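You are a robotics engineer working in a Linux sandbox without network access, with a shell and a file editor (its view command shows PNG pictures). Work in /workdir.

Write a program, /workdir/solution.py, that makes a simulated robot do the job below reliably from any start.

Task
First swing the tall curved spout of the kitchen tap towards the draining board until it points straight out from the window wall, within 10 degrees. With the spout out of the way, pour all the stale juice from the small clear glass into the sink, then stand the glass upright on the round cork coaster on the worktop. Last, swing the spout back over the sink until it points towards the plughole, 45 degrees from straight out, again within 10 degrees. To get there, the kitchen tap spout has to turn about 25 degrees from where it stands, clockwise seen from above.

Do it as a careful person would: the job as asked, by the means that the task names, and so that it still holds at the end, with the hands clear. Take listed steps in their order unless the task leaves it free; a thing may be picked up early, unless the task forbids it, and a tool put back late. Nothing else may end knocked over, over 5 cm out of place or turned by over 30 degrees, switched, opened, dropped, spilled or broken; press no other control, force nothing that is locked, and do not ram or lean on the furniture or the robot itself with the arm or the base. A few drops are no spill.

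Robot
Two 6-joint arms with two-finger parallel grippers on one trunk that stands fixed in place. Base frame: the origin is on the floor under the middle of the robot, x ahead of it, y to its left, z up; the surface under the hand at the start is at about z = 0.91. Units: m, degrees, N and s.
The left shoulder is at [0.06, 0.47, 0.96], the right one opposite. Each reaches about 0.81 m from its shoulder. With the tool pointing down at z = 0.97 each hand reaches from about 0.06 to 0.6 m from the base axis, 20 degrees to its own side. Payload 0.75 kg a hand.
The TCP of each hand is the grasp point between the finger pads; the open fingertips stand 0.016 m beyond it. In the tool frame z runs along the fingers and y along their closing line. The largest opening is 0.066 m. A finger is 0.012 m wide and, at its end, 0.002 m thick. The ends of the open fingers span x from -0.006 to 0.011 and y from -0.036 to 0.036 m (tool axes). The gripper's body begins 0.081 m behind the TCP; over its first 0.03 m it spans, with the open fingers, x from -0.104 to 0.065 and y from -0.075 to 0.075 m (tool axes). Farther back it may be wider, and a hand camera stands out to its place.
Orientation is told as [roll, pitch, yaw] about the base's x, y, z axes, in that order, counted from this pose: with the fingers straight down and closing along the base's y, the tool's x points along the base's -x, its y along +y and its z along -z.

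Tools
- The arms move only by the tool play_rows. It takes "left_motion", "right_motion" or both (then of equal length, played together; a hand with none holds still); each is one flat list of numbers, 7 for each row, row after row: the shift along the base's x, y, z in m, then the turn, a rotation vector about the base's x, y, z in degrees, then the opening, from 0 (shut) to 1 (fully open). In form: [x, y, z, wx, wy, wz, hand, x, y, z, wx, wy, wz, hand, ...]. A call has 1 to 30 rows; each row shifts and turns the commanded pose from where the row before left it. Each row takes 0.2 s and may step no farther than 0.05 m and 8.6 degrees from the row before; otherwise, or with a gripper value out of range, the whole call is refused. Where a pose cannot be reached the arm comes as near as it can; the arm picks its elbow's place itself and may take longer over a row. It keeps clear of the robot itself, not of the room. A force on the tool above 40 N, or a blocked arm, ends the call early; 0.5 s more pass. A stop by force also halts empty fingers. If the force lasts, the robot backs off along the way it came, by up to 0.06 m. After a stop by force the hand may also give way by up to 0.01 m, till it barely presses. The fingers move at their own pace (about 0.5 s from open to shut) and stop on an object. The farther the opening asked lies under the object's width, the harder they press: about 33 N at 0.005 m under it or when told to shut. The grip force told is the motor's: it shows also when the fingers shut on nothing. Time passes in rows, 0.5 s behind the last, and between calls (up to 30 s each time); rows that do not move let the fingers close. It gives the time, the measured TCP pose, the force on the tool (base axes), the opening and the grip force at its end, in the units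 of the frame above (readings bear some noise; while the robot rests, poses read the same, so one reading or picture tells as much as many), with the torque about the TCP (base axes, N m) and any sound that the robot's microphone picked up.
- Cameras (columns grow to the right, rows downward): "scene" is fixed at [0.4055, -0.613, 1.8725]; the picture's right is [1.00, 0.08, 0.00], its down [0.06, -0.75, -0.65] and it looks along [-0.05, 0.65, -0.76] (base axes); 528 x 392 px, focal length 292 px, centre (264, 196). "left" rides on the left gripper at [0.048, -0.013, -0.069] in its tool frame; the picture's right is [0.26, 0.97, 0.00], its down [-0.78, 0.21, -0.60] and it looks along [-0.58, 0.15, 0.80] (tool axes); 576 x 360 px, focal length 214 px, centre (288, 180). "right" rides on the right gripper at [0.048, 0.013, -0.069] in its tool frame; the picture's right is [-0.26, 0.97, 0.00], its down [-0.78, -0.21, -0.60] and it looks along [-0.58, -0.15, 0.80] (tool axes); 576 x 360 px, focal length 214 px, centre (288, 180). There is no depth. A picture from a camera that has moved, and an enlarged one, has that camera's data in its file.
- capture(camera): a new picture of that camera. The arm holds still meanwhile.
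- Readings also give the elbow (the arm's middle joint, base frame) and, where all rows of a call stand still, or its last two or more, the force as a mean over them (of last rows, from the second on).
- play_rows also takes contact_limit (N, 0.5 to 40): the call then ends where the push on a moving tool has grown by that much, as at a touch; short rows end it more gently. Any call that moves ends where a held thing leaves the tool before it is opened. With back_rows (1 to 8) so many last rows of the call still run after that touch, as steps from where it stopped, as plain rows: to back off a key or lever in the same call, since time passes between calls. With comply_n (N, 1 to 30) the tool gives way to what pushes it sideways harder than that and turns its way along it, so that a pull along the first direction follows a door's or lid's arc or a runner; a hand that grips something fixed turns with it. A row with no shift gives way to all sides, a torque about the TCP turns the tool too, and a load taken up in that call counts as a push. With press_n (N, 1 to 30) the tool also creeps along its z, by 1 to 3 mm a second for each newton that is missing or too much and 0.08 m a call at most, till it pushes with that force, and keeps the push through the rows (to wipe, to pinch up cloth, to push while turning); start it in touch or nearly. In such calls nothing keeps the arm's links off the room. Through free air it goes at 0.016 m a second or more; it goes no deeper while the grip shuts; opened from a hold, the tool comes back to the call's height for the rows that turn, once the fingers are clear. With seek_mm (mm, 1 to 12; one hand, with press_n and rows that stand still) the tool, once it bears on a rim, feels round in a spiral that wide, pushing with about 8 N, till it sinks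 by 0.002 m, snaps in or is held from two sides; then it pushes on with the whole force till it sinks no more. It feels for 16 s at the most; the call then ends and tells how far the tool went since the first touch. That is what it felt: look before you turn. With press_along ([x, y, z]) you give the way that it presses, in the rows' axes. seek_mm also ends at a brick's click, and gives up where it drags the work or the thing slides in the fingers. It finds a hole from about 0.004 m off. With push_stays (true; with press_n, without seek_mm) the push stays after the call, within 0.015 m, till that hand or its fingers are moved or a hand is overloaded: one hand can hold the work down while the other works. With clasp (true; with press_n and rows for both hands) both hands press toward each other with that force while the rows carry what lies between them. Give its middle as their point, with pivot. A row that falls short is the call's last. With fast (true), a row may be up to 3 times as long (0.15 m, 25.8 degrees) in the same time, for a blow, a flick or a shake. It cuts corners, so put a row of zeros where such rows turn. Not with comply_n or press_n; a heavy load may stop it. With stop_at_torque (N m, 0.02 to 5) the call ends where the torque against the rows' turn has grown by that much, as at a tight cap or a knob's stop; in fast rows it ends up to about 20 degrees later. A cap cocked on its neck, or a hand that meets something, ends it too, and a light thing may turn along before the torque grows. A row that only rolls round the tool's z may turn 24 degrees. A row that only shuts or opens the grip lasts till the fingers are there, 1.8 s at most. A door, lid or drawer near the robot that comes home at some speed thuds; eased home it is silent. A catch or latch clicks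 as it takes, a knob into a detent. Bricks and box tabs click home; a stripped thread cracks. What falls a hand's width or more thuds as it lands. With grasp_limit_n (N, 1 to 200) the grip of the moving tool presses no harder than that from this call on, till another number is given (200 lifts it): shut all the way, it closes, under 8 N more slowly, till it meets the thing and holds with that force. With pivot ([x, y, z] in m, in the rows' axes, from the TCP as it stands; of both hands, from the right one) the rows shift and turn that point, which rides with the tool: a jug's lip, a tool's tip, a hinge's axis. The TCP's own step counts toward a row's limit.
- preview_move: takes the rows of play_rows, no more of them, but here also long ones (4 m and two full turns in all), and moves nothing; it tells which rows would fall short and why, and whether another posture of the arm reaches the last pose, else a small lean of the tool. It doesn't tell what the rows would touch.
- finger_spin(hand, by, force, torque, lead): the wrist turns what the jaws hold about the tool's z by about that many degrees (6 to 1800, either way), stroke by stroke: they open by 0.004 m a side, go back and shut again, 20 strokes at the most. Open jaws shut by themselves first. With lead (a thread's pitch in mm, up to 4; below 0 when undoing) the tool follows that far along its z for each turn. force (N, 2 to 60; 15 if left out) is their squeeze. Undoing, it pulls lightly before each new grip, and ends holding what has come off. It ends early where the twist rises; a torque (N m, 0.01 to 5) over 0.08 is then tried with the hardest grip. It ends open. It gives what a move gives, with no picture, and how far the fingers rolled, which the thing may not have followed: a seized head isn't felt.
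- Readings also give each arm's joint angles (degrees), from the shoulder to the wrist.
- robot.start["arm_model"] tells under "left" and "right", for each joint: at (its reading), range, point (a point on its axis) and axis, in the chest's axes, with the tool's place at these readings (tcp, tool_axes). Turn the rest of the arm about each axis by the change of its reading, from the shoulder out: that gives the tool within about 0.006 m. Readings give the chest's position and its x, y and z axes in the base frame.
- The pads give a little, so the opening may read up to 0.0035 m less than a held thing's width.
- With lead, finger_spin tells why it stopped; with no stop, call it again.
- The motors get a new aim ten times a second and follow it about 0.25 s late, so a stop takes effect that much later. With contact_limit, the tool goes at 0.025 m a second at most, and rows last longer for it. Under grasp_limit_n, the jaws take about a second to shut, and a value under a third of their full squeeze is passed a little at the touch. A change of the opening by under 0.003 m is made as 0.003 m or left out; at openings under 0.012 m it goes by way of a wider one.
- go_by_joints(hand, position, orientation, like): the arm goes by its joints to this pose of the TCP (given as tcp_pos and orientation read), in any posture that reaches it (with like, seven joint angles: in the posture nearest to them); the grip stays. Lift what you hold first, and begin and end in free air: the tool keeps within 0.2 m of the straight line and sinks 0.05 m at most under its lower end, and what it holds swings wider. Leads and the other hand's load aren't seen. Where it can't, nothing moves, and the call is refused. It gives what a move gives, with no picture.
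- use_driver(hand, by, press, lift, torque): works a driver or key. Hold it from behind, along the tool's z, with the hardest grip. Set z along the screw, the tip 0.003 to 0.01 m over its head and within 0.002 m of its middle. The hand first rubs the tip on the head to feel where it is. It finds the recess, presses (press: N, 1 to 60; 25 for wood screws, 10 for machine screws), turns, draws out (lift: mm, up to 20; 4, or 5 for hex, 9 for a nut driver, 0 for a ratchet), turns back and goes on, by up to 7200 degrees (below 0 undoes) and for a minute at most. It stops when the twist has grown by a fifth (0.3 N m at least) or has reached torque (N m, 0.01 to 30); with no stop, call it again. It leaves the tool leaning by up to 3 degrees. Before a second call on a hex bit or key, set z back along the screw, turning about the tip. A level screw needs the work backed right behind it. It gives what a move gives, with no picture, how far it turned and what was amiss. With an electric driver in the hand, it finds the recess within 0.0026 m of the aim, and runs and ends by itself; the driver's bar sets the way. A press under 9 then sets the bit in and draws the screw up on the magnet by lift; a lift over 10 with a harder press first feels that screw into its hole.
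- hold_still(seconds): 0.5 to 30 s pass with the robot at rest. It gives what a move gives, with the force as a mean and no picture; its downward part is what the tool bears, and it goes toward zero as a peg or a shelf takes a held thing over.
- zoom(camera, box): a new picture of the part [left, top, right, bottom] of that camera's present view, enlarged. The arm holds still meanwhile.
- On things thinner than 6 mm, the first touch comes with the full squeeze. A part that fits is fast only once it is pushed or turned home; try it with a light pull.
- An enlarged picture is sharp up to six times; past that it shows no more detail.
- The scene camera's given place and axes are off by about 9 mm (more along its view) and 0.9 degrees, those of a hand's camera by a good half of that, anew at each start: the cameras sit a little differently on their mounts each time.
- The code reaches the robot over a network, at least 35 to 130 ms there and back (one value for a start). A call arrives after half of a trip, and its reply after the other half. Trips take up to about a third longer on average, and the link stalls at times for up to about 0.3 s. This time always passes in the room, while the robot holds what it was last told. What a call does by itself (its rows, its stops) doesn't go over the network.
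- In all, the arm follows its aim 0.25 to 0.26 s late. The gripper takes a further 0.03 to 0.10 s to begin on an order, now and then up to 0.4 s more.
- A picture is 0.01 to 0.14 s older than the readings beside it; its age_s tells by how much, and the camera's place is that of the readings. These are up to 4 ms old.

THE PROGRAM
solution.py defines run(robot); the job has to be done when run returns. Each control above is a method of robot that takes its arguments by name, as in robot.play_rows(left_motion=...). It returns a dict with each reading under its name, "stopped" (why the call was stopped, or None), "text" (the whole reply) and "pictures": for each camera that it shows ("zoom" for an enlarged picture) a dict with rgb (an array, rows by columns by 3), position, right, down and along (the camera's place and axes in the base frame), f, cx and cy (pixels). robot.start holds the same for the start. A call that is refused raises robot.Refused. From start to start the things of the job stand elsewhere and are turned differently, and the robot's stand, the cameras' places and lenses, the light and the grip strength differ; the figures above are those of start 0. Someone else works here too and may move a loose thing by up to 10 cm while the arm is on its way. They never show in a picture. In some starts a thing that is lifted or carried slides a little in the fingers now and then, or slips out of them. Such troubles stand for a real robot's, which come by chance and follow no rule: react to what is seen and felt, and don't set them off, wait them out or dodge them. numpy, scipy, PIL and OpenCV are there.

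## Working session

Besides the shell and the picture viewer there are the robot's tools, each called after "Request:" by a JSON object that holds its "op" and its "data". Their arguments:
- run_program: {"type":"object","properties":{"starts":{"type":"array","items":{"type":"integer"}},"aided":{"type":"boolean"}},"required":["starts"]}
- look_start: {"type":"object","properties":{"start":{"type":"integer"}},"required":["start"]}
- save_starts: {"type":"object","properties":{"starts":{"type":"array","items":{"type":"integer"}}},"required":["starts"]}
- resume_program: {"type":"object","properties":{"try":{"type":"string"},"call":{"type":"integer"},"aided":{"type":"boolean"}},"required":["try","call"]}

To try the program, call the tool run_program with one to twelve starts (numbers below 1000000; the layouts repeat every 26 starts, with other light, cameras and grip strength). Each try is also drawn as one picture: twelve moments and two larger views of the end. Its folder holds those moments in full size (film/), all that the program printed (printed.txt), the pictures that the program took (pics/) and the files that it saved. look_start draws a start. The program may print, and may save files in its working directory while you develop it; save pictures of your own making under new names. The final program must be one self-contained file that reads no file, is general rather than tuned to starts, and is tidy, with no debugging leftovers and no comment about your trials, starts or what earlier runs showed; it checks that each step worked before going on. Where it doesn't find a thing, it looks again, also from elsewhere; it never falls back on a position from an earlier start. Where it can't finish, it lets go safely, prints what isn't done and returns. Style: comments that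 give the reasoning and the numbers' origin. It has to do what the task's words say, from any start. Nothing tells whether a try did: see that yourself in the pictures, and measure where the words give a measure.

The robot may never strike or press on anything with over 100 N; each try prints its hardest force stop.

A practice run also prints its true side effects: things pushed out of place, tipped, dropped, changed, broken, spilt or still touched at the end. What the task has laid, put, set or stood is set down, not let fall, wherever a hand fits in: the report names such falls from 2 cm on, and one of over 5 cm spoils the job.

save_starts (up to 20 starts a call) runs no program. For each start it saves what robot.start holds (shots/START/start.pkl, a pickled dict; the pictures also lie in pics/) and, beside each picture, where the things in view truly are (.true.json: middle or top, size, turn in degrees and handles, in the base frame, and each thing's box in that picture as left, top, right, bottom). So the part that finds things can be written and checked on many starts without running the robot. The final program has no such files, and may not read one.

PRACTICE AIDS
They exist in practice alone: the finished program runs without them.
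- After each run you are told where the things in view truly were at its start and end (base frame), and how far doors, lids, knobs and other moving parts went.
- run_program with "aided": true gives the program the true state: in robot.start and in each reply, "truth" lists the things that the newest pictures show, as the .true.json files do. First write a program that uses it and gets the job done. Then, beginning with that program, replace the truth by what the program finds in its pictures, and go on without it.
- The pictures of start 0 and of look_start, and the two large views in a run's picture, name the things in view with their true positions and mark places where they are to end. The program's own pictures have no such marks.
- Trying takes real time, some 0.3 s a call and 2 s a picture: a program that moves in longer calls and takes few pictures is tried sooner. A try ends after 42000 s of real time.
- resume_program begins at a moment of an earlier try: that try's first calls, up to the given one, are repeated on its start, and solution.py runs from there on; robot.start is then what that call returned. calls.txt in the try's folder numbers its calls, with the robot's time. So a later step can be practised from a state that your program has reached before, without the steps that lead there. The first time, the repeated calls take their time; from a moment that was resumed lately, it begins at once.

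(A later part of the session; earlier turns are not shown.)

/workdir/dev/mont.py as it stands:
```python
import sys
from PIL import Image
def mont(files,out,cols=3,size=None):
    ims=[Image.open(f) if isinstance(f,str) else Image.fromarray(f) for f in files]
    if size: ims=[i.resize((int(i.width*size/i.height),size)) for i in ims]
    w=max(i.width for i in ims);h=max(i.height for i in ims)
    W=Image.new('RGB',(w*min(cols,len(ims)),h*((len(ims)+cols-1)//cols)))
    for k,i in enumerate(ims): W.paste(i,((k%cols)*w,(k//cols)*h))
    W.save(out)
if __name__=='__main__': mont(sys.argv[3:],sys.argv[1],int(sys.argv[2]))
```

```bash
cd /workdir && sed -n 330,900p dev/main.py
```

```text
        self.name, self.score, self.level, self.least = name, score, level, least

    def fits(self, view, middle, reach, rise=0.0, tries=4):
        """Fits within `reach` of a place. With `rise`, the height is free by that much, and so is the lean."""
        scale = view.scale(middle)
        blur = float(np.clip(0.003 * scale, 1.5, 5))
        step = max(1.4 * blur / scale, 0.002, np.max(reach) / 60)
        free = float(rise > 0)
        return search(lambda poses, b: self.score(view, poses, b), (blur, blur / 2 + 0.15, min(blur / 4 + 0.5, 1.2)),
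                      (*middle, 0, 0, 0.04), (*np.broadcast_to(reach, 2), rise, 0, 0, 0),
                      (step, step, free * step, free * 4, free * 4, 0.012 * (self.score is juice_score)), tries)

    def find(self, view, middle, reach, rise=0.0):
        pose, value = self.fits(view, middle, reach, rise)[0]
        return pose if value >= self.least else None


# The least scores lie between what a thing in view gives and what bare worktop gives.
FULL_GLASS = Thing("glass of juice", juice_score, WORKTOP, 0.27)
EMPTY_GLASS = Thing("empty glass", empty_score, WORKTOP, 0.29)
COASTER = Thing("coaster", coaster_score, COASTER_TOP, 0.25)


def find_sink(view):
    """The basin's middle and the direction toward the wall, from the dark unit's outline on the wood."""
    def score(poses, blur):
        middle, ahead, left = at_level(poses[:, :2], DECK), heading(poses[:, 2]), heading(poses[:, 2] + 90)

        def point(x, y):
            return middle + x * ahead + y * left

        corner = point(DECK_FRONT, DECK_END)
        outline = line(point(DECK_BACK, DECK_END), corner, 25), line(corner, point(DECK_FRONT, 0.5), 31)
        (x, y), rounded = BASIN / 2, 0.025
        rim = [line(point(s * x, rounded - y), point(s * x, y - rounded), 15) for s in (1, -1)]
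        rim += [line(point(rounded - x, s * y), point(x - rounded, s * y), 11) for s in (1, -1)]
        end, front = (view.border("warm", blur, curve, 0.08).mean(1) for curve in outline)
        return (2 * np.sqrt(end * front) + np.hstack([view.edge(blur, curve) for curve in rim]).mean(1)) / 3

    pose, value = search(score, (2.5, 1.2), (0.55, 0, 0), (0.2, 0.4, 15), (0.015, 0.015, 3), 5)[0]  # all within reach
    return (at_level(pose[:2], DECK), pose[2]) if value > 0.38 else None


def find_tap(view, riser, reach):
    """The riser's place, within `reach` of the one given, and the spout's bearing."""
    free = float(reach > 0)
    pose, value = search(lambda poses, blur: tap_score(view, poses, blur), (2.2, 1.5, 0.9), (*riser, 30),
                         (reach, reach, 0, 45), (0.006 * free, 0.006 * free, 0.008 * free, 1 + free), 16)[0]
    return (pose[:3], pose[3]) if value > 0.26 else None


def sight_spout(view, grip, reach):
    """The place to grip as the hand camera sees it, taken to lie as far ahead as `grip`."""
    pose, value = search(lambda poses, blur: head_score(view, poses, blur), (2.5, 1.5, 1.0), (*grip, 0, 0, 0),
                         (0, reach, 0.026, 6, 0, 0), (0, 0.002, 0.002, 3, 0, 0), 6)[0]
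    return at_level(pose[:2], SPOUT_GRIP_Z) if value > 0.28 else None


def crossing(eyes, points):
    """Where two lines of sight cross, seen from above."""
    ways = [(point - eye)[:2] for eye, point in zip(eyes, points)]
    shares = np.linalg.lstsq(np.column_stack([ways[0], -ways[1]]), (eyes[1] - eyes[0])[:2], rcond=None)[0]
    return at_level(eyes[0][:2] + shares[0] * ways[0], points[0][2])


def camera_shift(view, position, axes):
    """How far a hand camera sits from its given place (tool axes), by where it sees the open fingers."""
    corners = [(FINGER * (1, side, 1))[::-side] for side in (1, -1)]
    outline = np.array([line(a, b, 9) for finger in corners for a, b in zip(finger, finger[1:])])

    def score(shifts, blur):
        return view.border("dark", blur, position + (outline - shifts[:, None, None]) @ axes.T, 0.5).mean((1, 2))

    shift, value = search(score, (3, 1.5, 0.9), (0, 0, 0), (0.016, 0.016, 0.02), (0.002, 0.002, 0.004), 3)[0]
    return shift if value > 0.4 else None


# ---------------------------------------------------------------- the arms

class Arm:
    def __init__(self, robot, side):
        self.robot, self.side, self.reading = robot, side, robot.start
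        self.rest = self.position, self.axes
        self.shoulder = np.add(robot.start["chest position"], robot.start["arm_model"][side]["point"][1])
        self.jaws = 1.0
        self.carrying = False
        self.shift = None  # of the camera, once the fingers have shown against something light

    @property
    def position(self):
        return np.array(self.reading[self.side + "_tcp_pos"], float)

    @property
    def axes(self):
        angles = self.reading[self.side + "_orientation"]
        return Rotation.from_euler("xyz", angles, degrees=True).as_matrix() @ np.diag([-1.0, 1.0, -1.0])

    @property
    def opening(self):
        return self.reading[self.side + "_opening"]

    def view(self, picture):
        if self.shift is None and self.jaws == 1:
            self.shift = camera_shift(View(picture), self.position, self.axes)
        return View(picture, 0.0 if self.shift is None else self.axes @ self.shift)

    def look(self):
        return self.view(self.robot.capture(camera=self.side)["pictures"][self.side])

    def play(self, rows, **options):
        """Plays rows of shift and turn; tells whether all of them ran."""
        motion = [float(number) for row in rows for number in (*row, self.jaws)]
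        self.reading = self.robot.play_rows(**{self.side + "_motion": motion}, **options)
        if self.carrying and self.opening < 0.04:  # well under the width of the glass's foot
            self.carrying = False
            raise Slipped
        return not self.reading["stopped"]

    def grip(self, jaws, **options):
        self.jaws = jaws
        self.play(np.zeros((3, 6)), **options)

    def follow(self, poses, step=0.03, turn=6.0):
        """Runs through the poses, from where the hand is read to be; tells whether it was left to finish."""
        rows, (position, axes) = [], (self.position, self.axes)
        for next_position, next_axes in poses:
            shift = next_position - position
            spin = Rotation.from_matrix(next_axes @ axes.T).as_rotvec(degrees=True)
            count = int(max(np.linalg.norm(shift) / step, np.linalg.norm(spin) / turn)) + 1
            rows += [np.r_[shift, spin] / count] * count
            position, axes = next_position, next_axes
        return all(self.play(rows[first:first + 30]) for first in range(0, len(rows), 30))

    def go(self, position, axes, via=(), within=0.004, step=0.03, tries=4):
        """Friction leaves the hand short of its command, so what is missing is added until it is there."""
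        stops = 0
        for _ in range(tries):
            stops += not self.follow([*via, (position, axes)], step)
            if stops > 1:
                raise Trouble(f"the {self.side} arm is held up ({self.reading['stopped']})")
            via, miss = (), np.linalg.norm(self.position - position)
            if miss < within:
                break
        if miss > 0.03:
            raise Trouble(f"the {self.side} hand cannot get to {np.round(position, 2)}")

    def outward(self, point):
        return unit((point - self.shoulder) * (1, 1, 0))

    def glide(self, position, tilt, **options):
        """Goes there with the fingers pointing away from the shoulder all the way. The arm then stays
        in one upright plane, where the wrist may straighten without having to flip."""
        start, along = self.position, self.axes[:, 2]
        first = np.degrees(np.arctan2(-along[2], along @ self.outward(start)))
        count = int(np.linalg.norm(position - start) / 0.06) + 1
        way = zip(np.linspace(start, position, count + 1)[1:], np.linspace(first, tilt, count + 1)[1:])
        *via, last = [(point, tool_axes(bearing(self.outward(point)), down)) for point, down in way]
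        self.go(*last, via=via, **options)

    def short_of(self, point, back):
        """The place that lies this far from a point toward the shoulder, as far as the arm folds."""
        return point - self.outward(point) * min(back, max(apart(point, self.shoulder) - NEAREST, 0.03))

    def withdraw(self):
        """Out from round the glass and up over it: first back, since the glass widens upward."""
        self.glide(self.short_of(self.position, 0.05) + 0.02 * UP, GLASS_TILT, within=0.02, step=0.012)
        self.glide(at_level(self.position[:2], max(self.position[2], WORKTOP + 0.14)), 60, within=0.02)

    def park(self):
        self.go(*self.rest, within=0.03)


# ---------------------------------------------------------------- the job

class Job:
    def __init__(self, robot):
        self.robot = robot
        self.left, self.right = Arm(robot, "left"), Arm(robot, "right")
        self.scene = View(robot.start["pictures"]["scene"])
        self.right.view(robot.start["pictures"]["right"])
        self.to_do = ["swing the spout aside", "pour the juice into the sink",
                      "stand the glass on the coaster", "swing the spout back"]
        self.basin = self.wall = self.riser = self.coaster = self.taken_at = None
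        self.glass = FULL_GLASS

    def do(self):
        self.locate_sink()
        self.coaster = self.locate(COASTER)
        self.swing_spout(SPOUT_ASIDE)
        self.to_do.pop(0)
        self.deal_with_glass()
        self.to_do.pop(0)
        self.swing_spout(SPOUT_BACK)
        self.to_do.pop(0)

    # Looking

    def scene_view(self):
        return View(self.robot.capture(camera="scene")["pictures"]["scene"])

    def enlarged(self, camera, view, point, half_height):
        """A closer picture of the surroundings of a point, kept inside the camera's view."""
        half = np.clip(half_height * view.scale(point) / view.size[1], 0.05, 0.5) * view.size
        middle = np.clip(view.pixels(point), half, view.size - half)
        box = [int(edge) for edge in (*(middle - half), *(middle + half))]
        picture = self.robot.zoom(camera=camera, box=box)["pictures"]["zoom"]
        return View(picture) if camera == "scene" else self.right.view(picture)

    def lookouts(self):
        """Yields at once, then at each of a few places high over the worktop: from each
        the right hand's camera sees another part of it, and the arm hides another part."""
        yield
        for azimuth in (45, 10, -25):
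            self.right.glide(at_level((self.right.shoulder + 0.24 * heading(azimuth))[:2], WORKTOP + 0.2), 72, within=0.02)
            yield

    def locate_sink(self):
        for _ in self.lookouts():
            sink = find_sink(self.scene_view())
            if sink:
                self.basin, self.wall = sink
                return
        raise Trouble("the sink is not to be seen")

    def from_basin(self, ahead, left):
        return self.basin + ahead * heading(self.wall) + left * heading(self.wall + 90)

    def locate(self, thing):
        """Searches all the worktop that the right hand reaches; a closer picture has to confirm the find."""
        middle = at_level(self.right.shoulder[:2] + (0.42, 0.15), thing.level)
        for _ in self.lookouts():
            for camera in ("scene", "right"):
                view = self.scene_view() if camera == "scene" else self.right.look()
                tried = []
                for guess, value in thing.fits(view, middle, (0.25, 0.45), tries=6):
                    if value < 0.6 * thing.least or any(apart(guess, other) < 0.03 for other in tried):
                        continue
                    tried.append(guess)
                    close = self.enlarged(camera, view, guess[:3], 0.1)
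                    pose, value = thing.fits(close, guess[:3], 0.02, rise=0.01)[0]
                    if value > max(thing.least, 0.3):
                        return close.slide(pose[:3], UP, middle)
        raise Trouble(f"the {thing.name} is not to be seen standing on the worktop")

    # The tap

    def see_spout(self):
        """The place to grip and the spout's angle from straight out. The riser's place is fitted
        only once: seen along the spout's plane, the pipes overlap and it is no longer plain."""
        expected = at_level(self.from_basin(*RISER_FROM_BASIN)[:2], SPOUT_GRIP_Z)
        middle = expected - TAP_REACH * 0.4 * heading(self.wall + 25) - 0.03 * UP
        position, axes = self.left.rest
        for aside in (None, (-0.06, 0.12, -0.05), (-0.06, -0.2, -0.05)):  # the left arm may be in the way
            if aside:
                self.left.go(position + aside, axes, within=0.03)
            view = self.enlarged("scene", self.scene, middle, 0.29)
            tap = find_tap(view, expected, 0.04) if self.riser is None else find_tap(view, self.riser, 0.0)
            if tap:
                self.riser, toward = tap
                return at_level((self.riser - TAP_REACH * heading(toward))[:2], SPOUT_GRIP_Z), toward - self.wall
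        raise Trouble("the tap's spout is not to be seen")

    def swing_spout(self, goal):
        grip, angle = self.see_spout()
        for attempt in range(4):
            if abs(angle - goal) <= SPOUT_SLACK:
                return
            if self.grip_spout(self.range_spout(grip), attempt):
                self.turn_spout(max(angle, 0), max(goal, SPOUT_LEAST))
            self.leave_spout()
            grip, angle = self.see_spout()
        if abs(angle - goal) > SPOUT_SLACK + 2:
            raise Trouble(f"the spout stays at {angle:.0f} degrees")

    def range_spout(self, grip):
        """The place to grip, from two looks of the hand camera. Highlights blur
        the pipe's width, so a single picture tells its bearing but not its distance."""
        eyes, points = [], []
        for side in (0.045, -0.045):
            self.left.go(grip - 0.13 * heading(self.wall) + side * heading(self.wall + 90),
                         tool_axes(self.wall, SPOUT_TILT), within=0.015)
            view = self.left.look()
            eyes.append(view.eye)
            points.append(sight_spout(view, grip, 0.07))
        if any(point is None for point in points):
            return grip
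        seen = crossing(eyes, points)
        # The crossing is good to about 0.008 m, the scene camera's place to about 0.014 m.
        return 0.75 * seen + 0.25 * grip if apart(seen, grip) < 0.07 else grip

    def grip_spout(self, grip, attempt):
        """Takes the spout's end between the fingers; tells whether it is there."""
        ahead, axes = heading(self.wall), tool_axes(self.wall, SPOUT_TILT)
        self.left.go(grip - 0.07 * ahead, axes, within=0.008)
        seen = sight_spout(self.left.look(), grip, 0.05)
        grip = grip if seen is None else seen
        # The jaws hold the pipe from 0.01 m beyond the TCP to 0.04 m behind it.
        for depth in (0.005, 0.03):
            self.left.go(grip + (depth + 0.005 * attempt) * ahead, axes, step=0.012, tries=2)
            # The pipe has to turn between the pads, so the grip is hard only if a light one did not do.
            self.left.grip(0, grasp_limit_n=200 if attempt else 20)
            if 0.008 < self.left.opening < 0.032:  # the pipe reads thinner the deeper it lies in the jaws
                return True
            self.left.grip(1)
        return False

    def turn_spout(self, angle, goal):
        """Leads the gripped end along its circle round the riser."""
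        start, axes = self.left.position, tool_axes(self.wall, SPOUT_TILT)
        angles = np.linspace(angle, goal, int(abs(goal - angle) / 4) + 2)[1:]
        way = start + TAP_REACH * (heading(self.wall + angle) - heading(self.wall + angles))
        if self.left.follow([(point, axes) for point in way], step=0.008):
            # The hand trails. That is made up once and along the circle only, so as not to strain the tap.
            along = heading(self.wall + goal + 90)
            self.left.play([np.r_[along * np.clip((way[-1] - self.left.position) @ along, -0.016, 0.016) / 2, 0, 0, 0]] * 2)

    def leave_spout(self):
        self.left.grip(1)
        self.left.go(self.left.position - 0.12 * heading(self.wall), self.left.axes, within=0.03, step=0.02)
        self.left.park()

    # The glass

    def deal_with_glass(self):
        place = None
        for _ in range(5):
            try:
                self.take_glass(place)
                if self.glass is FULL_GLASS:
                    self.pour()
                    self.glass = EMPTY_GLASS
                    self.to_do.pop(0)
                self.stand_on_coaster()
                place = at_level(self.coaster[:2], WORKTOP)
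                if self.glass_is_on_coaster():
                    return
            except Slipped:
                print("The glass slipped; looking for it.")
                place = at_level(self.right.position[:2], WORKTOP)
                self.right.grip(1)
                self.right.withdraw()
        raise Trouble("the glass does not stay where it should")

    def take_glass(self, place):
        """Takes the glass; it is looked for first at the place given, if any."""
        for _ in range(5):
            place = self.survey_glass(self.locate(self.glass) if place is None else place)
            if place is not None and self.close_in(place) and self.lift():
                return
        raise Trouble(f"the {self.glass.name} cannot be taken")

    def survey_glass(self, foot):
        """Finds the glass from a place that clears it wherever it may have been moved to."""
        for _ in range(3):
            self.right.glide(self.right.short_of(foot, 0.115) + (GLASS_GRIP_H + 0.1) * UP, 64, within=0.01)
            pose = self.glass.find(self.right.look(), foot, MOVED, rise=0.02)
            if pose is None:
                return None
            shift, foot = apart(pose, foot), at_level(pose[:2], np.clip(pose[2], WORKTOP - 0.01, WORKTOP + 0.02))
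            if shift < 0.04:
                return foot
        return None

    def close_in(self, foot):
        """Brings the open fingers round the glass, with 0.005 m to spare on each side; backs out if it is gone."""
        grip = foot + GLASS_GRIP_H * UP
        for back, up, tilt, slack in APPROACH:
            self.right.glide(self.right.short_of(grip, back) + up * UP, tilt, within=0.001 + back / 20, step=0.015)
            pose = self.glass.find(self.right.look(), grip - GLASS_GRIP_H * UP, slack, rise=slack)
            seen = None if pose is None else pose[:3] + GLASS_GRIP_H * lean_of(pose)[:, 2]
            if seen is None or np.linalg.norm(seen - grip) > 1.5 * slack:
                self.right.withdraw()
                return False
            grip = seen
        self.right.glide(grip, GLASS_TILT, within=0.002, step=0.008)
        return True

    def lift(self):
        self.right.grip(0, grasp_limit_n=200)
        if not 0.046 < self.right.opening < 0.062:
            self.right.grip(1)
            self.right.withdraw()
            return False
        self.taken_at, self.right.carrying = self.right.position, True
        self.right.glide(at_level(self.taken_at[:2], CARRY_Z), GLASS_TILT, within=0.008, step=0.008)
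        return True

    def pouring_pose(self, lip, tip):
        """The hand's pose with the glass tipped by this angle about the lowest point of its rim.

        The glass tips to the right and a little forward, which is mostly a roll of the wrist. Most of the
        hand's sideways swing is turned back, to keep the elbow bent and the wrist off its singular posture."""
        azimuth = bearing(self.right.outward(lip))
        upright, turn = tool_axes(azimuth, GLASS_TILT), turned(tip * heading(azimuth + 18))
        turn = turned(0.6 * (azimuth - bearing(turn @ upright[:, 2])) * UP) @ turn
        to_lip = RIM_R * heading(azimuth + 18 - 90) + (GLASS_H - GLASS_GRIP_H) * UP
        rise = 0.03 * max(tip - 75, 0) / 45  # the hand's body swings down toward the sink's rim
        return lip + rise * UP - turn @ to_lip, turn @ upright

    def pour(self):
        # Over the part of the basin next to the right arm: 0.09 m and more inside its rim, and no farther
        # from the shoulder than 0.655 m, beyond which the joints' friction reads as a large force.
        lip = at_level(self.from_basin(-0.06, -0.09)[:2], CARRY_Z + GLASS_H - GLASS_GRIP_H)
        lip -= self.right.outward(lip) * np.clip(apart(lip, self.right.shoulder) - 0.655, 0, 0.03)
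        self.right.glide(self.pouring_pose(lip, 0)[0], GLASS_TILT, within=0.008, step=0.02)
        for most in (120, 130):
            self.tip(lip, 0, most, 3.5)
            self.right.play(np.zeros((12, 6)))  # lets the last drops fall over the basin
            self.tip(lip, most, 0, 6)
            if not self.juice_is_left():
                return
        raise Trouble("juice stays in the glass")

    def tip(self, lip, first, last, turn):
        """Tips the glass from one angle to another. After a stop it goes on from the nearest pose of the way."""
        way = [self.pouring_pose(lip, angle) for angle in np.linspace(first, last, abs(last - first) // 5 + 1)[1:]]
        for _ in range(3):
            if self.right.follow(way, turn=turn):
                return
            way = way[int(np.argmax([np.trace(axes.T @ self.right.axes) for _, axes in way])):]
        raise Trouble(f"the right arm is held up ({self.right.reading['stopped']})")

    def held_foot(self, view):
        """The pose of the held glass. The pads keep it centred, but it may have slid or swung between them."""
        position, across = self.right.position, self.right.axes[:, 1]
        ahead = np.cross(across, UP)

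        def pose_of(slides):
            grip = position + slides[:, :1] * ahead + slides[:, 1:2] * UP
            poses = np.column_stack([grip, slides[:, 2:] * across[:2], np.full(len(slides), 0.04)])
            poses[:, :3] -= GLASS_GRIP_H * lean_of(poses)[..., 2]
            return poses

        def score(slides, blur):
            poses = pose_of(slides)
            return self.glass.score(view, poses, blur) + 0.8 * lean_cost(poses)

        best, value = search(score, (4, 2, 1.2), (0, 0, 0), (0.016, 0.016, 24), (0.002, 0.002, 4), 5)[0]
        return pose_of(best[None] if value > self.glass.least else np.zeros((1, 3)))[0]

    def juice_is_left(self):
        """Whether the floor of the upright glass is covered; single drops are not."""
        view, position = self.right.look(), self.right.position
        floor = position[None] + (FLOOR_H + 0.001 - GLASS_GRIP_H) * UP
        points = np.hstack([arc(floor, FLOOR_R * share, 0, 360, 25) for share in (0.3, 0.6, 0.9)])
        return (view.values("juice", points) > 0.75).mean() > 0.25

    def sight_coaster(self, aside, back, reach):
        """The coaster, if it is within `reach` of its last place. The held
        glass hides what is straight ahead, so the look is from one side."""
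        distance = apart(self.coaster, self.right.shoulder)
        swing = np.degrees(np.arcsin(np.clip(aside / distance, -0.5, 0.5)))
        abreast = self.right.shoulder + distance * np.cos(np.radians(swing)) * heading(
            bearing(self.coaster - self.right.shoulder) + swing)
        self.right.glide(at_level(self.right.short_of(abreast, back)[:2], CARRY_Z), GLASS_TILT, within=0.008, step=0.02)
        view = self.right.look()
        pose = COASTER.find(view, self.coaster, reach, rise=0.015)
        if pose is None or abs(pose[2] - COASTER_TOP) > 0.03:
            return None
        self.coaster = at_level(pose[:2], COASTER_TOP)
        return pose[:3], view

    def stand_on_coaster(self):
        """A look from afar finds the coaster if it was moved; one from close by leaves little way to go blind."""
        for side in (1, -1, 1, -1):
            if not self.sight_coaster(0.1 * side, 0.09, MOVED):
                self.coaster = self.locate(COASTER)
                continue
            seen = self.sight_coaster(0.055 * side, 0.04, 0.03)
            if seen:
                spot, view = seen
                self.set_down(spot, self.held_foot(view))
                return
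        raise Trouble("the coaster does not show beside the glass")

    def set_down(self, spot, glass):
        """Sets the glass, now at this pose, upright on a spot, lets go and backs away."""
        axes = self.right.axes
        swung = glass[3:5] @ axes[:2, 1]  # about the line between the pads
        tilt = GLASS_TILT - float(np.clip(swung, -20, 6)) * (abs(swung) > 6)
        to_foot = (glass[:3] - self.right.position) @ axes
        down = spot - tool_axes(bearing(self.right.outward(spot)), tilt) @ to_foot
        self.right.glide(at_level(down[:2], max(CARRY_Z, down[2] + 0.02)), tilt, within=0.008, step=0.015)
        self.right.glide(down + 0.012 * UP, tilt, within=0.003, step=0.01)
        self.lower(down)
        self.right.carrying = False
        self.right.grip(1)
        self.right.withdraw()

    def lower(self, down):
        """Lowers until the glass stands. Friction hides so light a touch in the force,
        but near the expected height it shows as a hand that stops following its command."""
        stalls = 0
        for _ in range(10):
            before = self.right.position
            self.right.play([np.r_[(down - before)[:2] / 2 * (stalls == 0), -0.002, 0, 0, 0]] * 2)
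            height = self.right.position[2]
            stalls = stalls + 1 if before[2] - height < 0.0015 else 0
            if self.right.reading["stopped"] or stalls >= (2 if height < down[2] + 0.005 else 5):
                return

    def glass_is_on_coaster(self):
        """Whether the glass stands upright with all of its foot on the coaster, seen with the hand clear."""
        self.right.park()
        for _ in self.lookouts():
            for camera in ("scene", "right"):
                view = self.scene if camera == "scene" else self.right.look()
                close = self.enlarged(camera, view, self.coaster + 0.03 * UP, 0.12)
                rise = 0.0 if camera == "scene" else 0.02
                coaster = COASTER.find(close, self.coaster, 0.07, rise)
                glass = None if coaster is None else EMPTY_GLASS.find(close, coaster[:3], 0.06)
                if glass is not None:
                    self.right.park()
                    return apart(glass, coaster) < COASTER_R - FOOT_R - 0.003
        return False

    def let_go(self):
        """Leaves the spout, puts a held glass back where it was taken from, and clears the hands."""
        if self.left.jaws == 0:
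            self.leave_spout()
        try:
            if self.right.carrying:
                self.right.glide(at_level(self.right.position[:2], CARRY_Z + 0.02), GLASS_TILT, within=0.01)
                self.right.glide(at_level(self.taken_at[:2], CARRY_Z), GLASS_TILT, within=0.01, step=0.02)
                self.right.glide(self.taken_at + 0.012 * UP, GLASS_TILT, step=0.01)
                self.lower(self.taken_at)
        except Slipped:
            print("The glass slipped.")
        self.right.carrying = False
        self.right.grip(1)
        if self.right.position[2] < WORKTOP + 0.12:
            self.right.withdraw()
        self.right.park()
        self.left.park()


def run(robot):
    job = Job(robot)
    try:
        job.do()
        print("Done: the juice is poured out, the glass is on the coaster and the spout is back over the sink.")
    except (Trouble, robot.Refused) as reason:
        print(f"Stopped: {reason}. Not done: {'; '.join(job.to_do)}.")
        try:
            job.let_go()
        except (Trouble, robot.Refused) as hindrance:
            print(f"The hands could not be cleared: {hindrance}.")
```

```bash
cd /workdir && cat dev/wrap.py dev/ed.py dev/lg.py dev/ov.py && ls runs | tail -30 && ls runs/009_start9 && cat runs/009_start9/log.txt | tail -90 | cut -c1-220
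```

```text
# ---- dev logging wrapper
import pickle as _pk, time as _tm, traceback as _tb, sys as _sys
_run = run
_LOG = []
_TXT = []
def _who(skip=2):
    f = _sys._getframe(skip); names = []
    while f:
        n = f.f_code.co_name
        if f.f_globals is globals() and n not in ('<genexpr>', 'run', 'do', 'play', 'follow', 'call', 'deal_with_glass', 'w', '<module>', 'go', 'glide'): names.append(n)
        f = f.f_back
    return '/'.join(names[::-1])
class _Proxy:
    def __init__(s, r): s._r = r; s.start = r.start; s.Refused = r.Refused; s.n = 0; s.T = {}
    def __getattr__(s, name):
        def call(**kw):
            r = getattr(s._r, name)(**kw); s.n += 1; who = _who()
            _LOG.append(dict(kind='call', n=s.n, name=name, kw=kw, who=who, r=r))
            if name == 'play_rows':
                h = 'left' if 'left_motion' in kw else 'right'; rows = np.reshape(kw[h + '_motion'], (-1, 7))
                extra = {k: v for k, v in r.items() if 'sound' in k and v}
                _TXT.append(f"{s.n} t{r['t']:.1f} {who} {h[0]} n{len(rows)} d{np.round(rows[:, :3].sum(0) * 1000).astype(int).tolist()} at{np.round(np.array(r[h + '_tcp_pos']) * 1000).astype(int).tolist()} F{np.round(r[h + '_force']).astype(int).tolist()} o{r[h + '_opening'] * 1000:.1f} g{r[h + '_grasp_force']:.0f} q{np.round(r[h + '_joint angles']).astype(int)[[1, 3, 4, 5]].tolist()} {r['stopped'] or ''} {extra or ''}")
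            else:
                t = {x['name']: x for x in r.get('truth', [])}; m = ''
                if 'small glass' in t: m += f" G{t['small glass']['centre']} tilt{t['small glass']['tilt']} z{t['small glass']['foot_top_z'][0]}"
                if 'coaster' in t: m += f" C{t['coaster']['centre'][:2]}"
                if 'kitchen tap spout' in t and 'spout' in who: m = f" S{t['kitchen tap spout']['now']}"
                _TXT.append(f"{s.n} {name} {kw.get('camera')} {who}{m}")
            return r
        return call
_search = search
def search(*a, **k):
    t = _tm.process_time(); fits = _search(*a, **k); who = _who(); p = fits[0][0]
    others = [v for q, v in fits if np.linalg.norm((q - p)[:2]) > 0.015]
    _LOG.append(dict(kind='fit', who=who, fits=fits))
    _TXT.append(f"     fit {who.split('/', 1)[-1]} {[round(float(x), 4 if abs(x) < 1.5 else 1) for x in p]} {fits[0][1]:.2f} ({max(others + [0]):.2f}) {_tm.process_time() - t:.1f}s")
    return fits
def run(robot):
    _LOG.append(dict(kind='call', n=0, name='start', kw={}, who='start', r=robot.start))
    try: _run(_Proxy(robot))
    except Exception: _tb.print_exc()
    finally:
        _pk.dump(_LOG, open('log.pkl', 'wb')); open('log.txt', 'w').write('\n'.join(_TXT) + '\n')
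class Ed:
    def __init__(s,p='/workdir/dev/main.py'): s.p=p; s.s=open(p).read()
    def rep(s,old,new,cnt=1):
        assert s.s.count(old)==cnt,(old,s.s.count(old)); s.s=s.s.replace(old,new)
    def between(s,a,b,new):
        assert s.s.count(a)==1,(a,s.s.count(a)); i=s.s.index(a); j=s.s.index(b,i); s.s=s.s[:i]+new+s.s[j:]
    def save(s):
        import ast; ast.parse(s.s); open(s.p,'w').write(s.s)
        open('/workdir/solution.py','w').write(s.s+open('/workdir/dev/wrap.py').read())
import sys,pickle,numpy as np,cv2
sys.path.insert(0,'/workdir/dev')
from mont import mont
def load(run): return pickle.load(open(f'/workdir/runs/{run}/log.pkl','rb'))
def calls(L): return {e['n']:e for e in L if e['kind']=='call'}
def pic(e): return list(e['r']['pictures'].values())[0]
def tr(e,n): return ([t for t in e['r'].get('truth',[]) if t['name']==n]+[None])[0]
if __name__=='__main__':
    ims=[]
    for a in sys.argv[2:]:
        if 'start' in a: C=calls(load(a))
        else: ims.append(pic(C[int(a)])['rgb'])
    mont(ims,'/workdir/pics/a.png',int(sys.argv[1]))
import sys; sys.path.insert(0,'/workdir/dev')
from main import *
import lg,data
from mont import mont
def overlay(run,n):
    L=lg.load(run); i=[k for k,e in enumerate(L) if e['kind']=='call' and e['n']==n][0]
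    p=lg.pic(L[i]); cam=L[i]['kw']['camera']; shift=0.0
    if cam!='scene':
        sh=None
        for k,e in enumerate(L[:i+2]):
            if e['kind']=='fit' and e['who'].endswith('camera_shift') and (('spout' in e['who'])==(cam=='left')) and e['fits'][0][1]>0.4 and sh is None: sh=e['fits'][0][0]
        st=[e for e in L[:i] if e['kind']=='call' and cam+'_tcp_pos' in e['r']][-1]
        pos,ax=data.pose(st['r'],cam)
        if sh is not None: shift=ax@sh
    v=View(p,shift); im=np.ascontiguousarray(p['rgb']).copy()
    for e in L[i+1:]:
        if e['kind']!='fit': break
        w=e['who']; pose=e['fits'][0][0]
        if 'sight_spout' in w: shape=head_shape
        elif len(pose)==6 and 'coaster' in w: shape=coaster_shape
        elif len(pose)==6: shape=juice_shape
        else: continue
        for c in placed(shape,pose[None],v.eye):
            for u in v.pixels(c[0]): cv2.circle(im,tuple(int(round(x)) for x in u),1,(255,0,0),-1)
    return im,v
if __name__=='__main__':
    ims=[]
    for a in sys.argv[2:]:
        if 'start' in a: run=a
        else: ims.append(overlay(run,int(a))[0])
    mont(ims,'/workdir/pics/a.png',int(sys.argv[1]))
002_start1
004_start2
005_start2
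006_start0
006_start1
006_start10
006_start11
006_start15
006_start16
006_start3
006_start4
006_start5
006_start6
006_start7
006_start8
007_start0
007_start1
008_start0
008_start1
008_start2
008_start5
009_start15
009_start2
009_start21
009_start25
009_start5
009_start9
010_start9
011_start9
calls.txt
film
film.png
log.pkl
log.txt
pics
printed.txt
solution.py
100 capture right take_glass/locate/look G[0.264, -0.324, 0.937] tilt90 z0.898 C[0.412, -0.314]
     fit locate/fits [0.6878, -0.2975, 0.91, 0.0, 0.0, 0.04] 0.25 (0.23) 0.2s
101 zoom right take_glass/locate/enlarged G[0.264, -0.324, 0.937] tilt90 z0.898 C[0.412, -0.314]
     fit locate/fits [0.6787, -0.3031, 0.9264, -4.3, 4.1, 0.04] 0.25 (0.25) 0.3s
102 zoom right take_glass/locate/enlarged G[0.264, -0.324, 0.937] tilt90 z0.898 C[0.412, -0.314]
     fit locate/fits [0.6489, -0.1346, 0.9122, -4.4, 2.0, 0.04] 0.20 (0.18) 0.3s
103 zoom right take_glass/locate/enlarged G[0.264, -0.324, 0.937] tilt90 z0.898 C[0.412, -0.314]
     fit locate/fits [0.6802, -0.3845, 0.9086, 3.4, 9.8, 0.04] 0.18 (0.15) 0.3s
104 zoom right take_glass/locate/enlarged G[0.264, -0.324, 0.937] tilt90 z0.898 C[0.412, -0.314]
     fit locate/fits [0.711, -0.5414, 0.9148, 8.3, -9.8, 0.04] 0.22 (0.15) 0.3s
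105 zoom right take_glass/locate/enlarged G[0.264, -0.324, 0.937] tilt90 z0.898 C[0.412, -0.314]
     fit locate/fits [0.6622, -0.5252, 0.9257, -3.5, 1.135, 0.04] 0.19 (0.19) 0.3s
106 t133.7 take_glass/locate/lookouts r n10 d[-213, 103, 42] at[238, -300, 1110] F[7, 4, 2] o65.9 g0 q[-32, 112, 0, 83]  
107 capture scene take_glass/locate/scene_view G[0.264, -0.324, 0.937] tilt90 z0.898 C[0.412, -0.314]
     fit locate/fits [0.3744, -0.1493, 0.91, 0.0, 0.0, 0.04] 0.32 (0.32) 0.2s
108 zoom scene take_glass/locate/enlarged G[0.264, -0.324, 0.937] tilt90 z0.898 C[0.412, -0.314]
     fit locate/fits [0.3676, -0.1682, 0.8984, 1.2, 3.5, 0.04] 0.26 (0.25) 0.2s
109 zoom scene take_glass/locate/enlarged G[0.264, -0.324, 0.937] tilt90 z0.898 C[0.412, -0.314]
     fit locate/fits [0.5958, -0.2252, 0.8896, -3.0, 1.6, 0.04] 0.25 (0.00) 0.3s
110 zoom scene take_glass/locate/enlarged G[0.264, -0.324, 0.937] tilt90 z0.898 C[0.412, -0.314]
     fit locate/fits [0.5418, -0.1399, 0.9209, 1.48, -2.3, 0.04] 0.25 (0.25) 0.3s
111 zoom scene take_glass/locate/enlarged G[0.264, -0.324, 0.937] tilt90 z0.898 C[0.412, -0.314]
     fit locate/fits [0.3661, -0.0541, 0.8862, -0.975, 2.6, 0.04] 0.19 (0.18) 0.3s
112 zoom scene take_glass/locate/enlarged G[0.264, -0.324, 0.937] tilt90 z0.898 C[0.412, -0.314]
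     fit locate/fits [0.3729, 0.0964, 0.9096, 0.0, -1.6, 0.04] 0.17 (0.16) 0.2s
113 capture right take_glass/locate/look G[0.264, -0.324, 0.937] tilt90 z0.898 C[0.412, -0.314]
     fit locate/fits [0.5256, -0.2777, 0.91, 0.0, 0.0, 0.04] 0.27 (0.27) 0.2s
114 zoom right take_glass/locate/enlarged G[0.264, -0.324, 0.937] tilt90 z0.898 C[0.412, -0.314]
     fit locate/fits [0.51, -0.2762, 0.9293, 6.9, -1.215, 0.04] 0.26 (0.00) 0.3s
115 zoom right take_glass/locate/enlarged G[0.264, -0.324, 0.937] tilt90 z0.898 C[0.412, -0.314]
     fit locate/fits [0.6962, -0.0038, 0.9197, -0.63, 15.9, 0.04] 0.24 (0.22) 0.3s
116 zoom right take_glass/locate/enlarged G[0.264, -0.324, 0.937] tilt90 z0.898 C[0.412, -0.314]
     fit locate/fits [0.4497, 0.0763, 0.9223, 3.5, -2.8, 0.04] 0.23 (0.23) 0.3s
117 zoom right take_glass/locate/enlarged G[0.264, -0.324, 0.937] tilt90 z0.898 C[0.412, -0.314]
     fit locate/fits [0.4559, 0.0856, 0.9166, 0.935, -2.3, 0.04] 0.23 (0.22) 0.3s
118 zoom right take_glass/locate/enlarged G[0.264, -0.324, 0.937] tilt90 z0.898 C[0.412, -0.314]
     fit locate/fits [0.5948, -0.2552, 0.9189, 8.6, -3.1, 0.04] 0.22 (0.20) 0.3s
119 t139.2 take_glass/locate/lookouts r n6 d[59, -128, 0] at[292, -430, 1113] F[0, 0, 0] o65.9 g0 q[-35, 113, 0, 83]  
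120 capture scene take_glass/locate/scene_view G[0.264, -0.324, 0.937] tilt90 z0.898 C[0.412, -0.314]
     fit locate/fits [0.374, -0.1547, 0.91, 0.0, 0.0, 0.04] 0.33 (0.32) 0.2s
121 zoom scene take_glass/locate/enlarged G[0.264, -0.324, 0.937] tilt90 z0.898 C[0.412, -0.314]
     fit locate/fits [0.3674, -0.1716, 0.8961, 0.99, 2.7, 0.04] 0.25 (0.25) 0.2s
122 zoom scene take_glass/locate/enlarged G[0.264, -0.324, 0.937] tilt90 z0.898 C[0.412, -0.314]
     fit locate/fits [0.5419, -0.135, 0.9226, -3.6, -2.8, 0.04] 0.26 (0.25) 0.3s
123 zoom scene take_glass/locate/enlarged G[0.264, -0.324, 0.937] tilt90 z0.898 C[0.412, -0.314]
     fit locate/fits [0.5946, -0.2106, 0.9067, -2.8, 2.4, 0.04] 0.26 (0.00) 0.3s
124 zoom scene take_glass/locate/enlarged G[0.264, -0.324, 0.937] tilt90 z0.898 C[0.412, -0.314]
     fit locate/fits [0.5955, -0.2251, 0.8852, 0.115, 2.0, 0.04] 0.26 (0.24) 0.3s
125 zoom scene take_glass/locate/enlarged G[0.264, -0.324, 0.937] tilt90 z0.898 C[0.412, -0.314]
     fit locate/fits [0.6385, -0.1327, 0.926, 0.015, -3.1, 0.04] 0.22 (0.21) 0.2s
126 zoom scene take_glass/locate/enlarged G[0.264, -0.324, 0.937] tilt90 z0.898 C[0.412, -0.314]
     fit locate/fits [0.3674, -0.0505, 0.8875, 2.3, 1.19, 0.04] 0.18 (0.17) 0.3s
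127 capture right take_glass/locate/look G[0.264, -0.324, 0.937] tilt90 z0.898 C[0.412, -0.314]
     fit locate/fits [0.7204, -0.5822, 0.91, 0.0, 0.0, 0.04] 0.28 (0.27) 0.2s
128 zoom right take_glass/locate/enlarged G[0.264, -0.324, 0.937] tilt90 z0.898 C[0.412, -0.314]
     fit locate/fits [0.7031, -0.5736, 0.9148, 0.685, -1.7, 0.04] 0.25 (0.25) 0.2s
129 zoom right take_glass/locate/enlarged G[0.264, -0.324, 0.937] tilt90 z0.898 C[0.412, -0.314]
     fit locate/fits [0.6853, -0.2391, 0.9008, -1.6, 2.5, 0.04] 0.28 (0.25) 0.2s
130 zoom right take_glass/locate/enlarged G[0.264, -0.324, 0.937] tilt90 z0.898 C[0.412, -0.314]
     fit locate/fits [0.5518, -0.5686, 0.8961, 6.0, -4.6, 0.04] 0.24 (0.23) 0.3s
131 zoom right take_glass/locate/enlarged G[0.264, -0.324, 0.937] tilt90 z0.898 C[0.412, -0.314]
     fit locate/fits [0.5262, -0.5091, 0.9263, 0.16, 1.8, 0.04] 0.24 (0.23) 0.3s
132 zoom right take_glass/locate/enlarged G[0.264, -0.324, 0.937] tilt90 z0.898 C[0.412, -0.314]
     fit locate/fits [0.6624, -0.6114, 0.9157, 5.6, -8.3, 0.04] 0.20 (0.18) 0.3s
133 t145.2 take_glass/locate/lookouts r n7 d[-14, -142, -3] at[277, -569, 1109] F[-8, 5, -8] o65.9 g0 q[-34, 113, 0, 83]  
134 capture scene take_glass/locate/scene_view G[0.264, -0.324, 0.937] tilt90 z0.898 C[0.412, -0.314]
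     fit locate/fits [0.3747, -0.1491, 0.91, 0.0, 0.0, 0.04] 0.33 (0.32) 0.2s
135 zoom scene take_glass/locate/enlarged G[0.264, -0.324, 0.937] tilt90 z0.898 C[0.412, -0.314]
     fit locate/fits [0.3671, -0.1685, 0.8968, -0.6, 3.5, 0.04] 0.25 (0.25) 0.2s
136 zoom scene take_glass/locate/enlarged G[0.264, -0.324, 0.937] tilt90 z0.898 C[0.412, -0.314]
     fit locate/fits [0.5956, -0.2215, 0.893, -1.9, 2.0, 0.04] 0.25 (0.00) 0.3s
137 zoom scene take_glass/locate/enlarged G[0.264, -0.324, 0.937] tilt90 z0.898 C[0.412, -0.314]
     fit locate/fits [0.5413, -0.1711, 0.8957, -3.9, -0.78, 0.04] 0.24 (0.24) 0.3s
138 zoom scene take_glass/locate/enlarged G[0.264, -0.324, 0.937] tilt90 z0.898 C[0.412, -0.314]
     fit locate/fits [0.641, -0.1535, 0.9097, -2.1, -2.3, 0.04] 0.21 (0.18) 0.3s
139 zoom scene take_glass/locate/enlarged G[0.264, -0.324, 0.937] tilt90 z0.898 C[0.412, -0.314]
     fit locate/fits [0.3667, -0.0574, 0.8851, -2.3, 1.375, 0.04] 0.19 (0.16) 0.3s
140 capture right take_glass/locate/look G[0.264, -0.324, 0.937] tilt90 z0.898 C[0.412, -0.314]
     fit locate/fits [0.741, -0.7271, 0.91, 0.0, 0.0, 0.04] 0.31 (0.27) 0.2s
141 zoom right take_glass/locate/enlarged G[0.264, -0.324, 0.937] tilt90 z0.898 C[0.412, -0.314]
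     fit locate/fits [0.7489, -0.732, 0.9086, -2.4, -4.7, 0.04] 0.26 (0.22) 0.3s
142 zoom right take_glass/locate/enlarged G[0.264, -0.324, 0.937] tilt90 z0.898 C[0.412, -0.314]
     fit locate/fits [0.6119, -0.6304, 0.925, -2.4, -3.4, 0.04] 0.27 (0.25) 0.3s
143 zoom right take_glass/locate/enlarged G[0.264, -0.324, 0.937] tilt90 z0.898 C[0.412, -0.314]
     fit locate/fits [0.7077, -0.5973, 0.8952, -9.2, -5.2, 0.04] 0.21 (0.20) 0.4s
144 zoom right take_glass/locate/enlarged G[0.264, -0.324, 0.937] tilt90 z0.898 C[0.412, -0.314]
     fit locate/fits [0.7359, -0.6491, 0.9149, -1.06, -3.1, 0.04] 0.26 (0.26) 0.2s
145 t149.8 let_go/grip r n3 d[0, 0, 0] at[278, -570, 1110] F[-6, 4, -6] o65.9 g0 q[-34, 113, 0, 83]  
146 t151.6 let_go/park r n6 d[23, 101, 49] at[302, -473, 1157] F[-10, 0, -12] o65.9 g0 q[-19, 91, 0, 108]  
147 t152.3 let_go/park l n1 d[8, -2, -5] at[299, 472, 1159] F[-5, 1, -4] o65.9 g0 q[-19, 91, 0, 110]  
```

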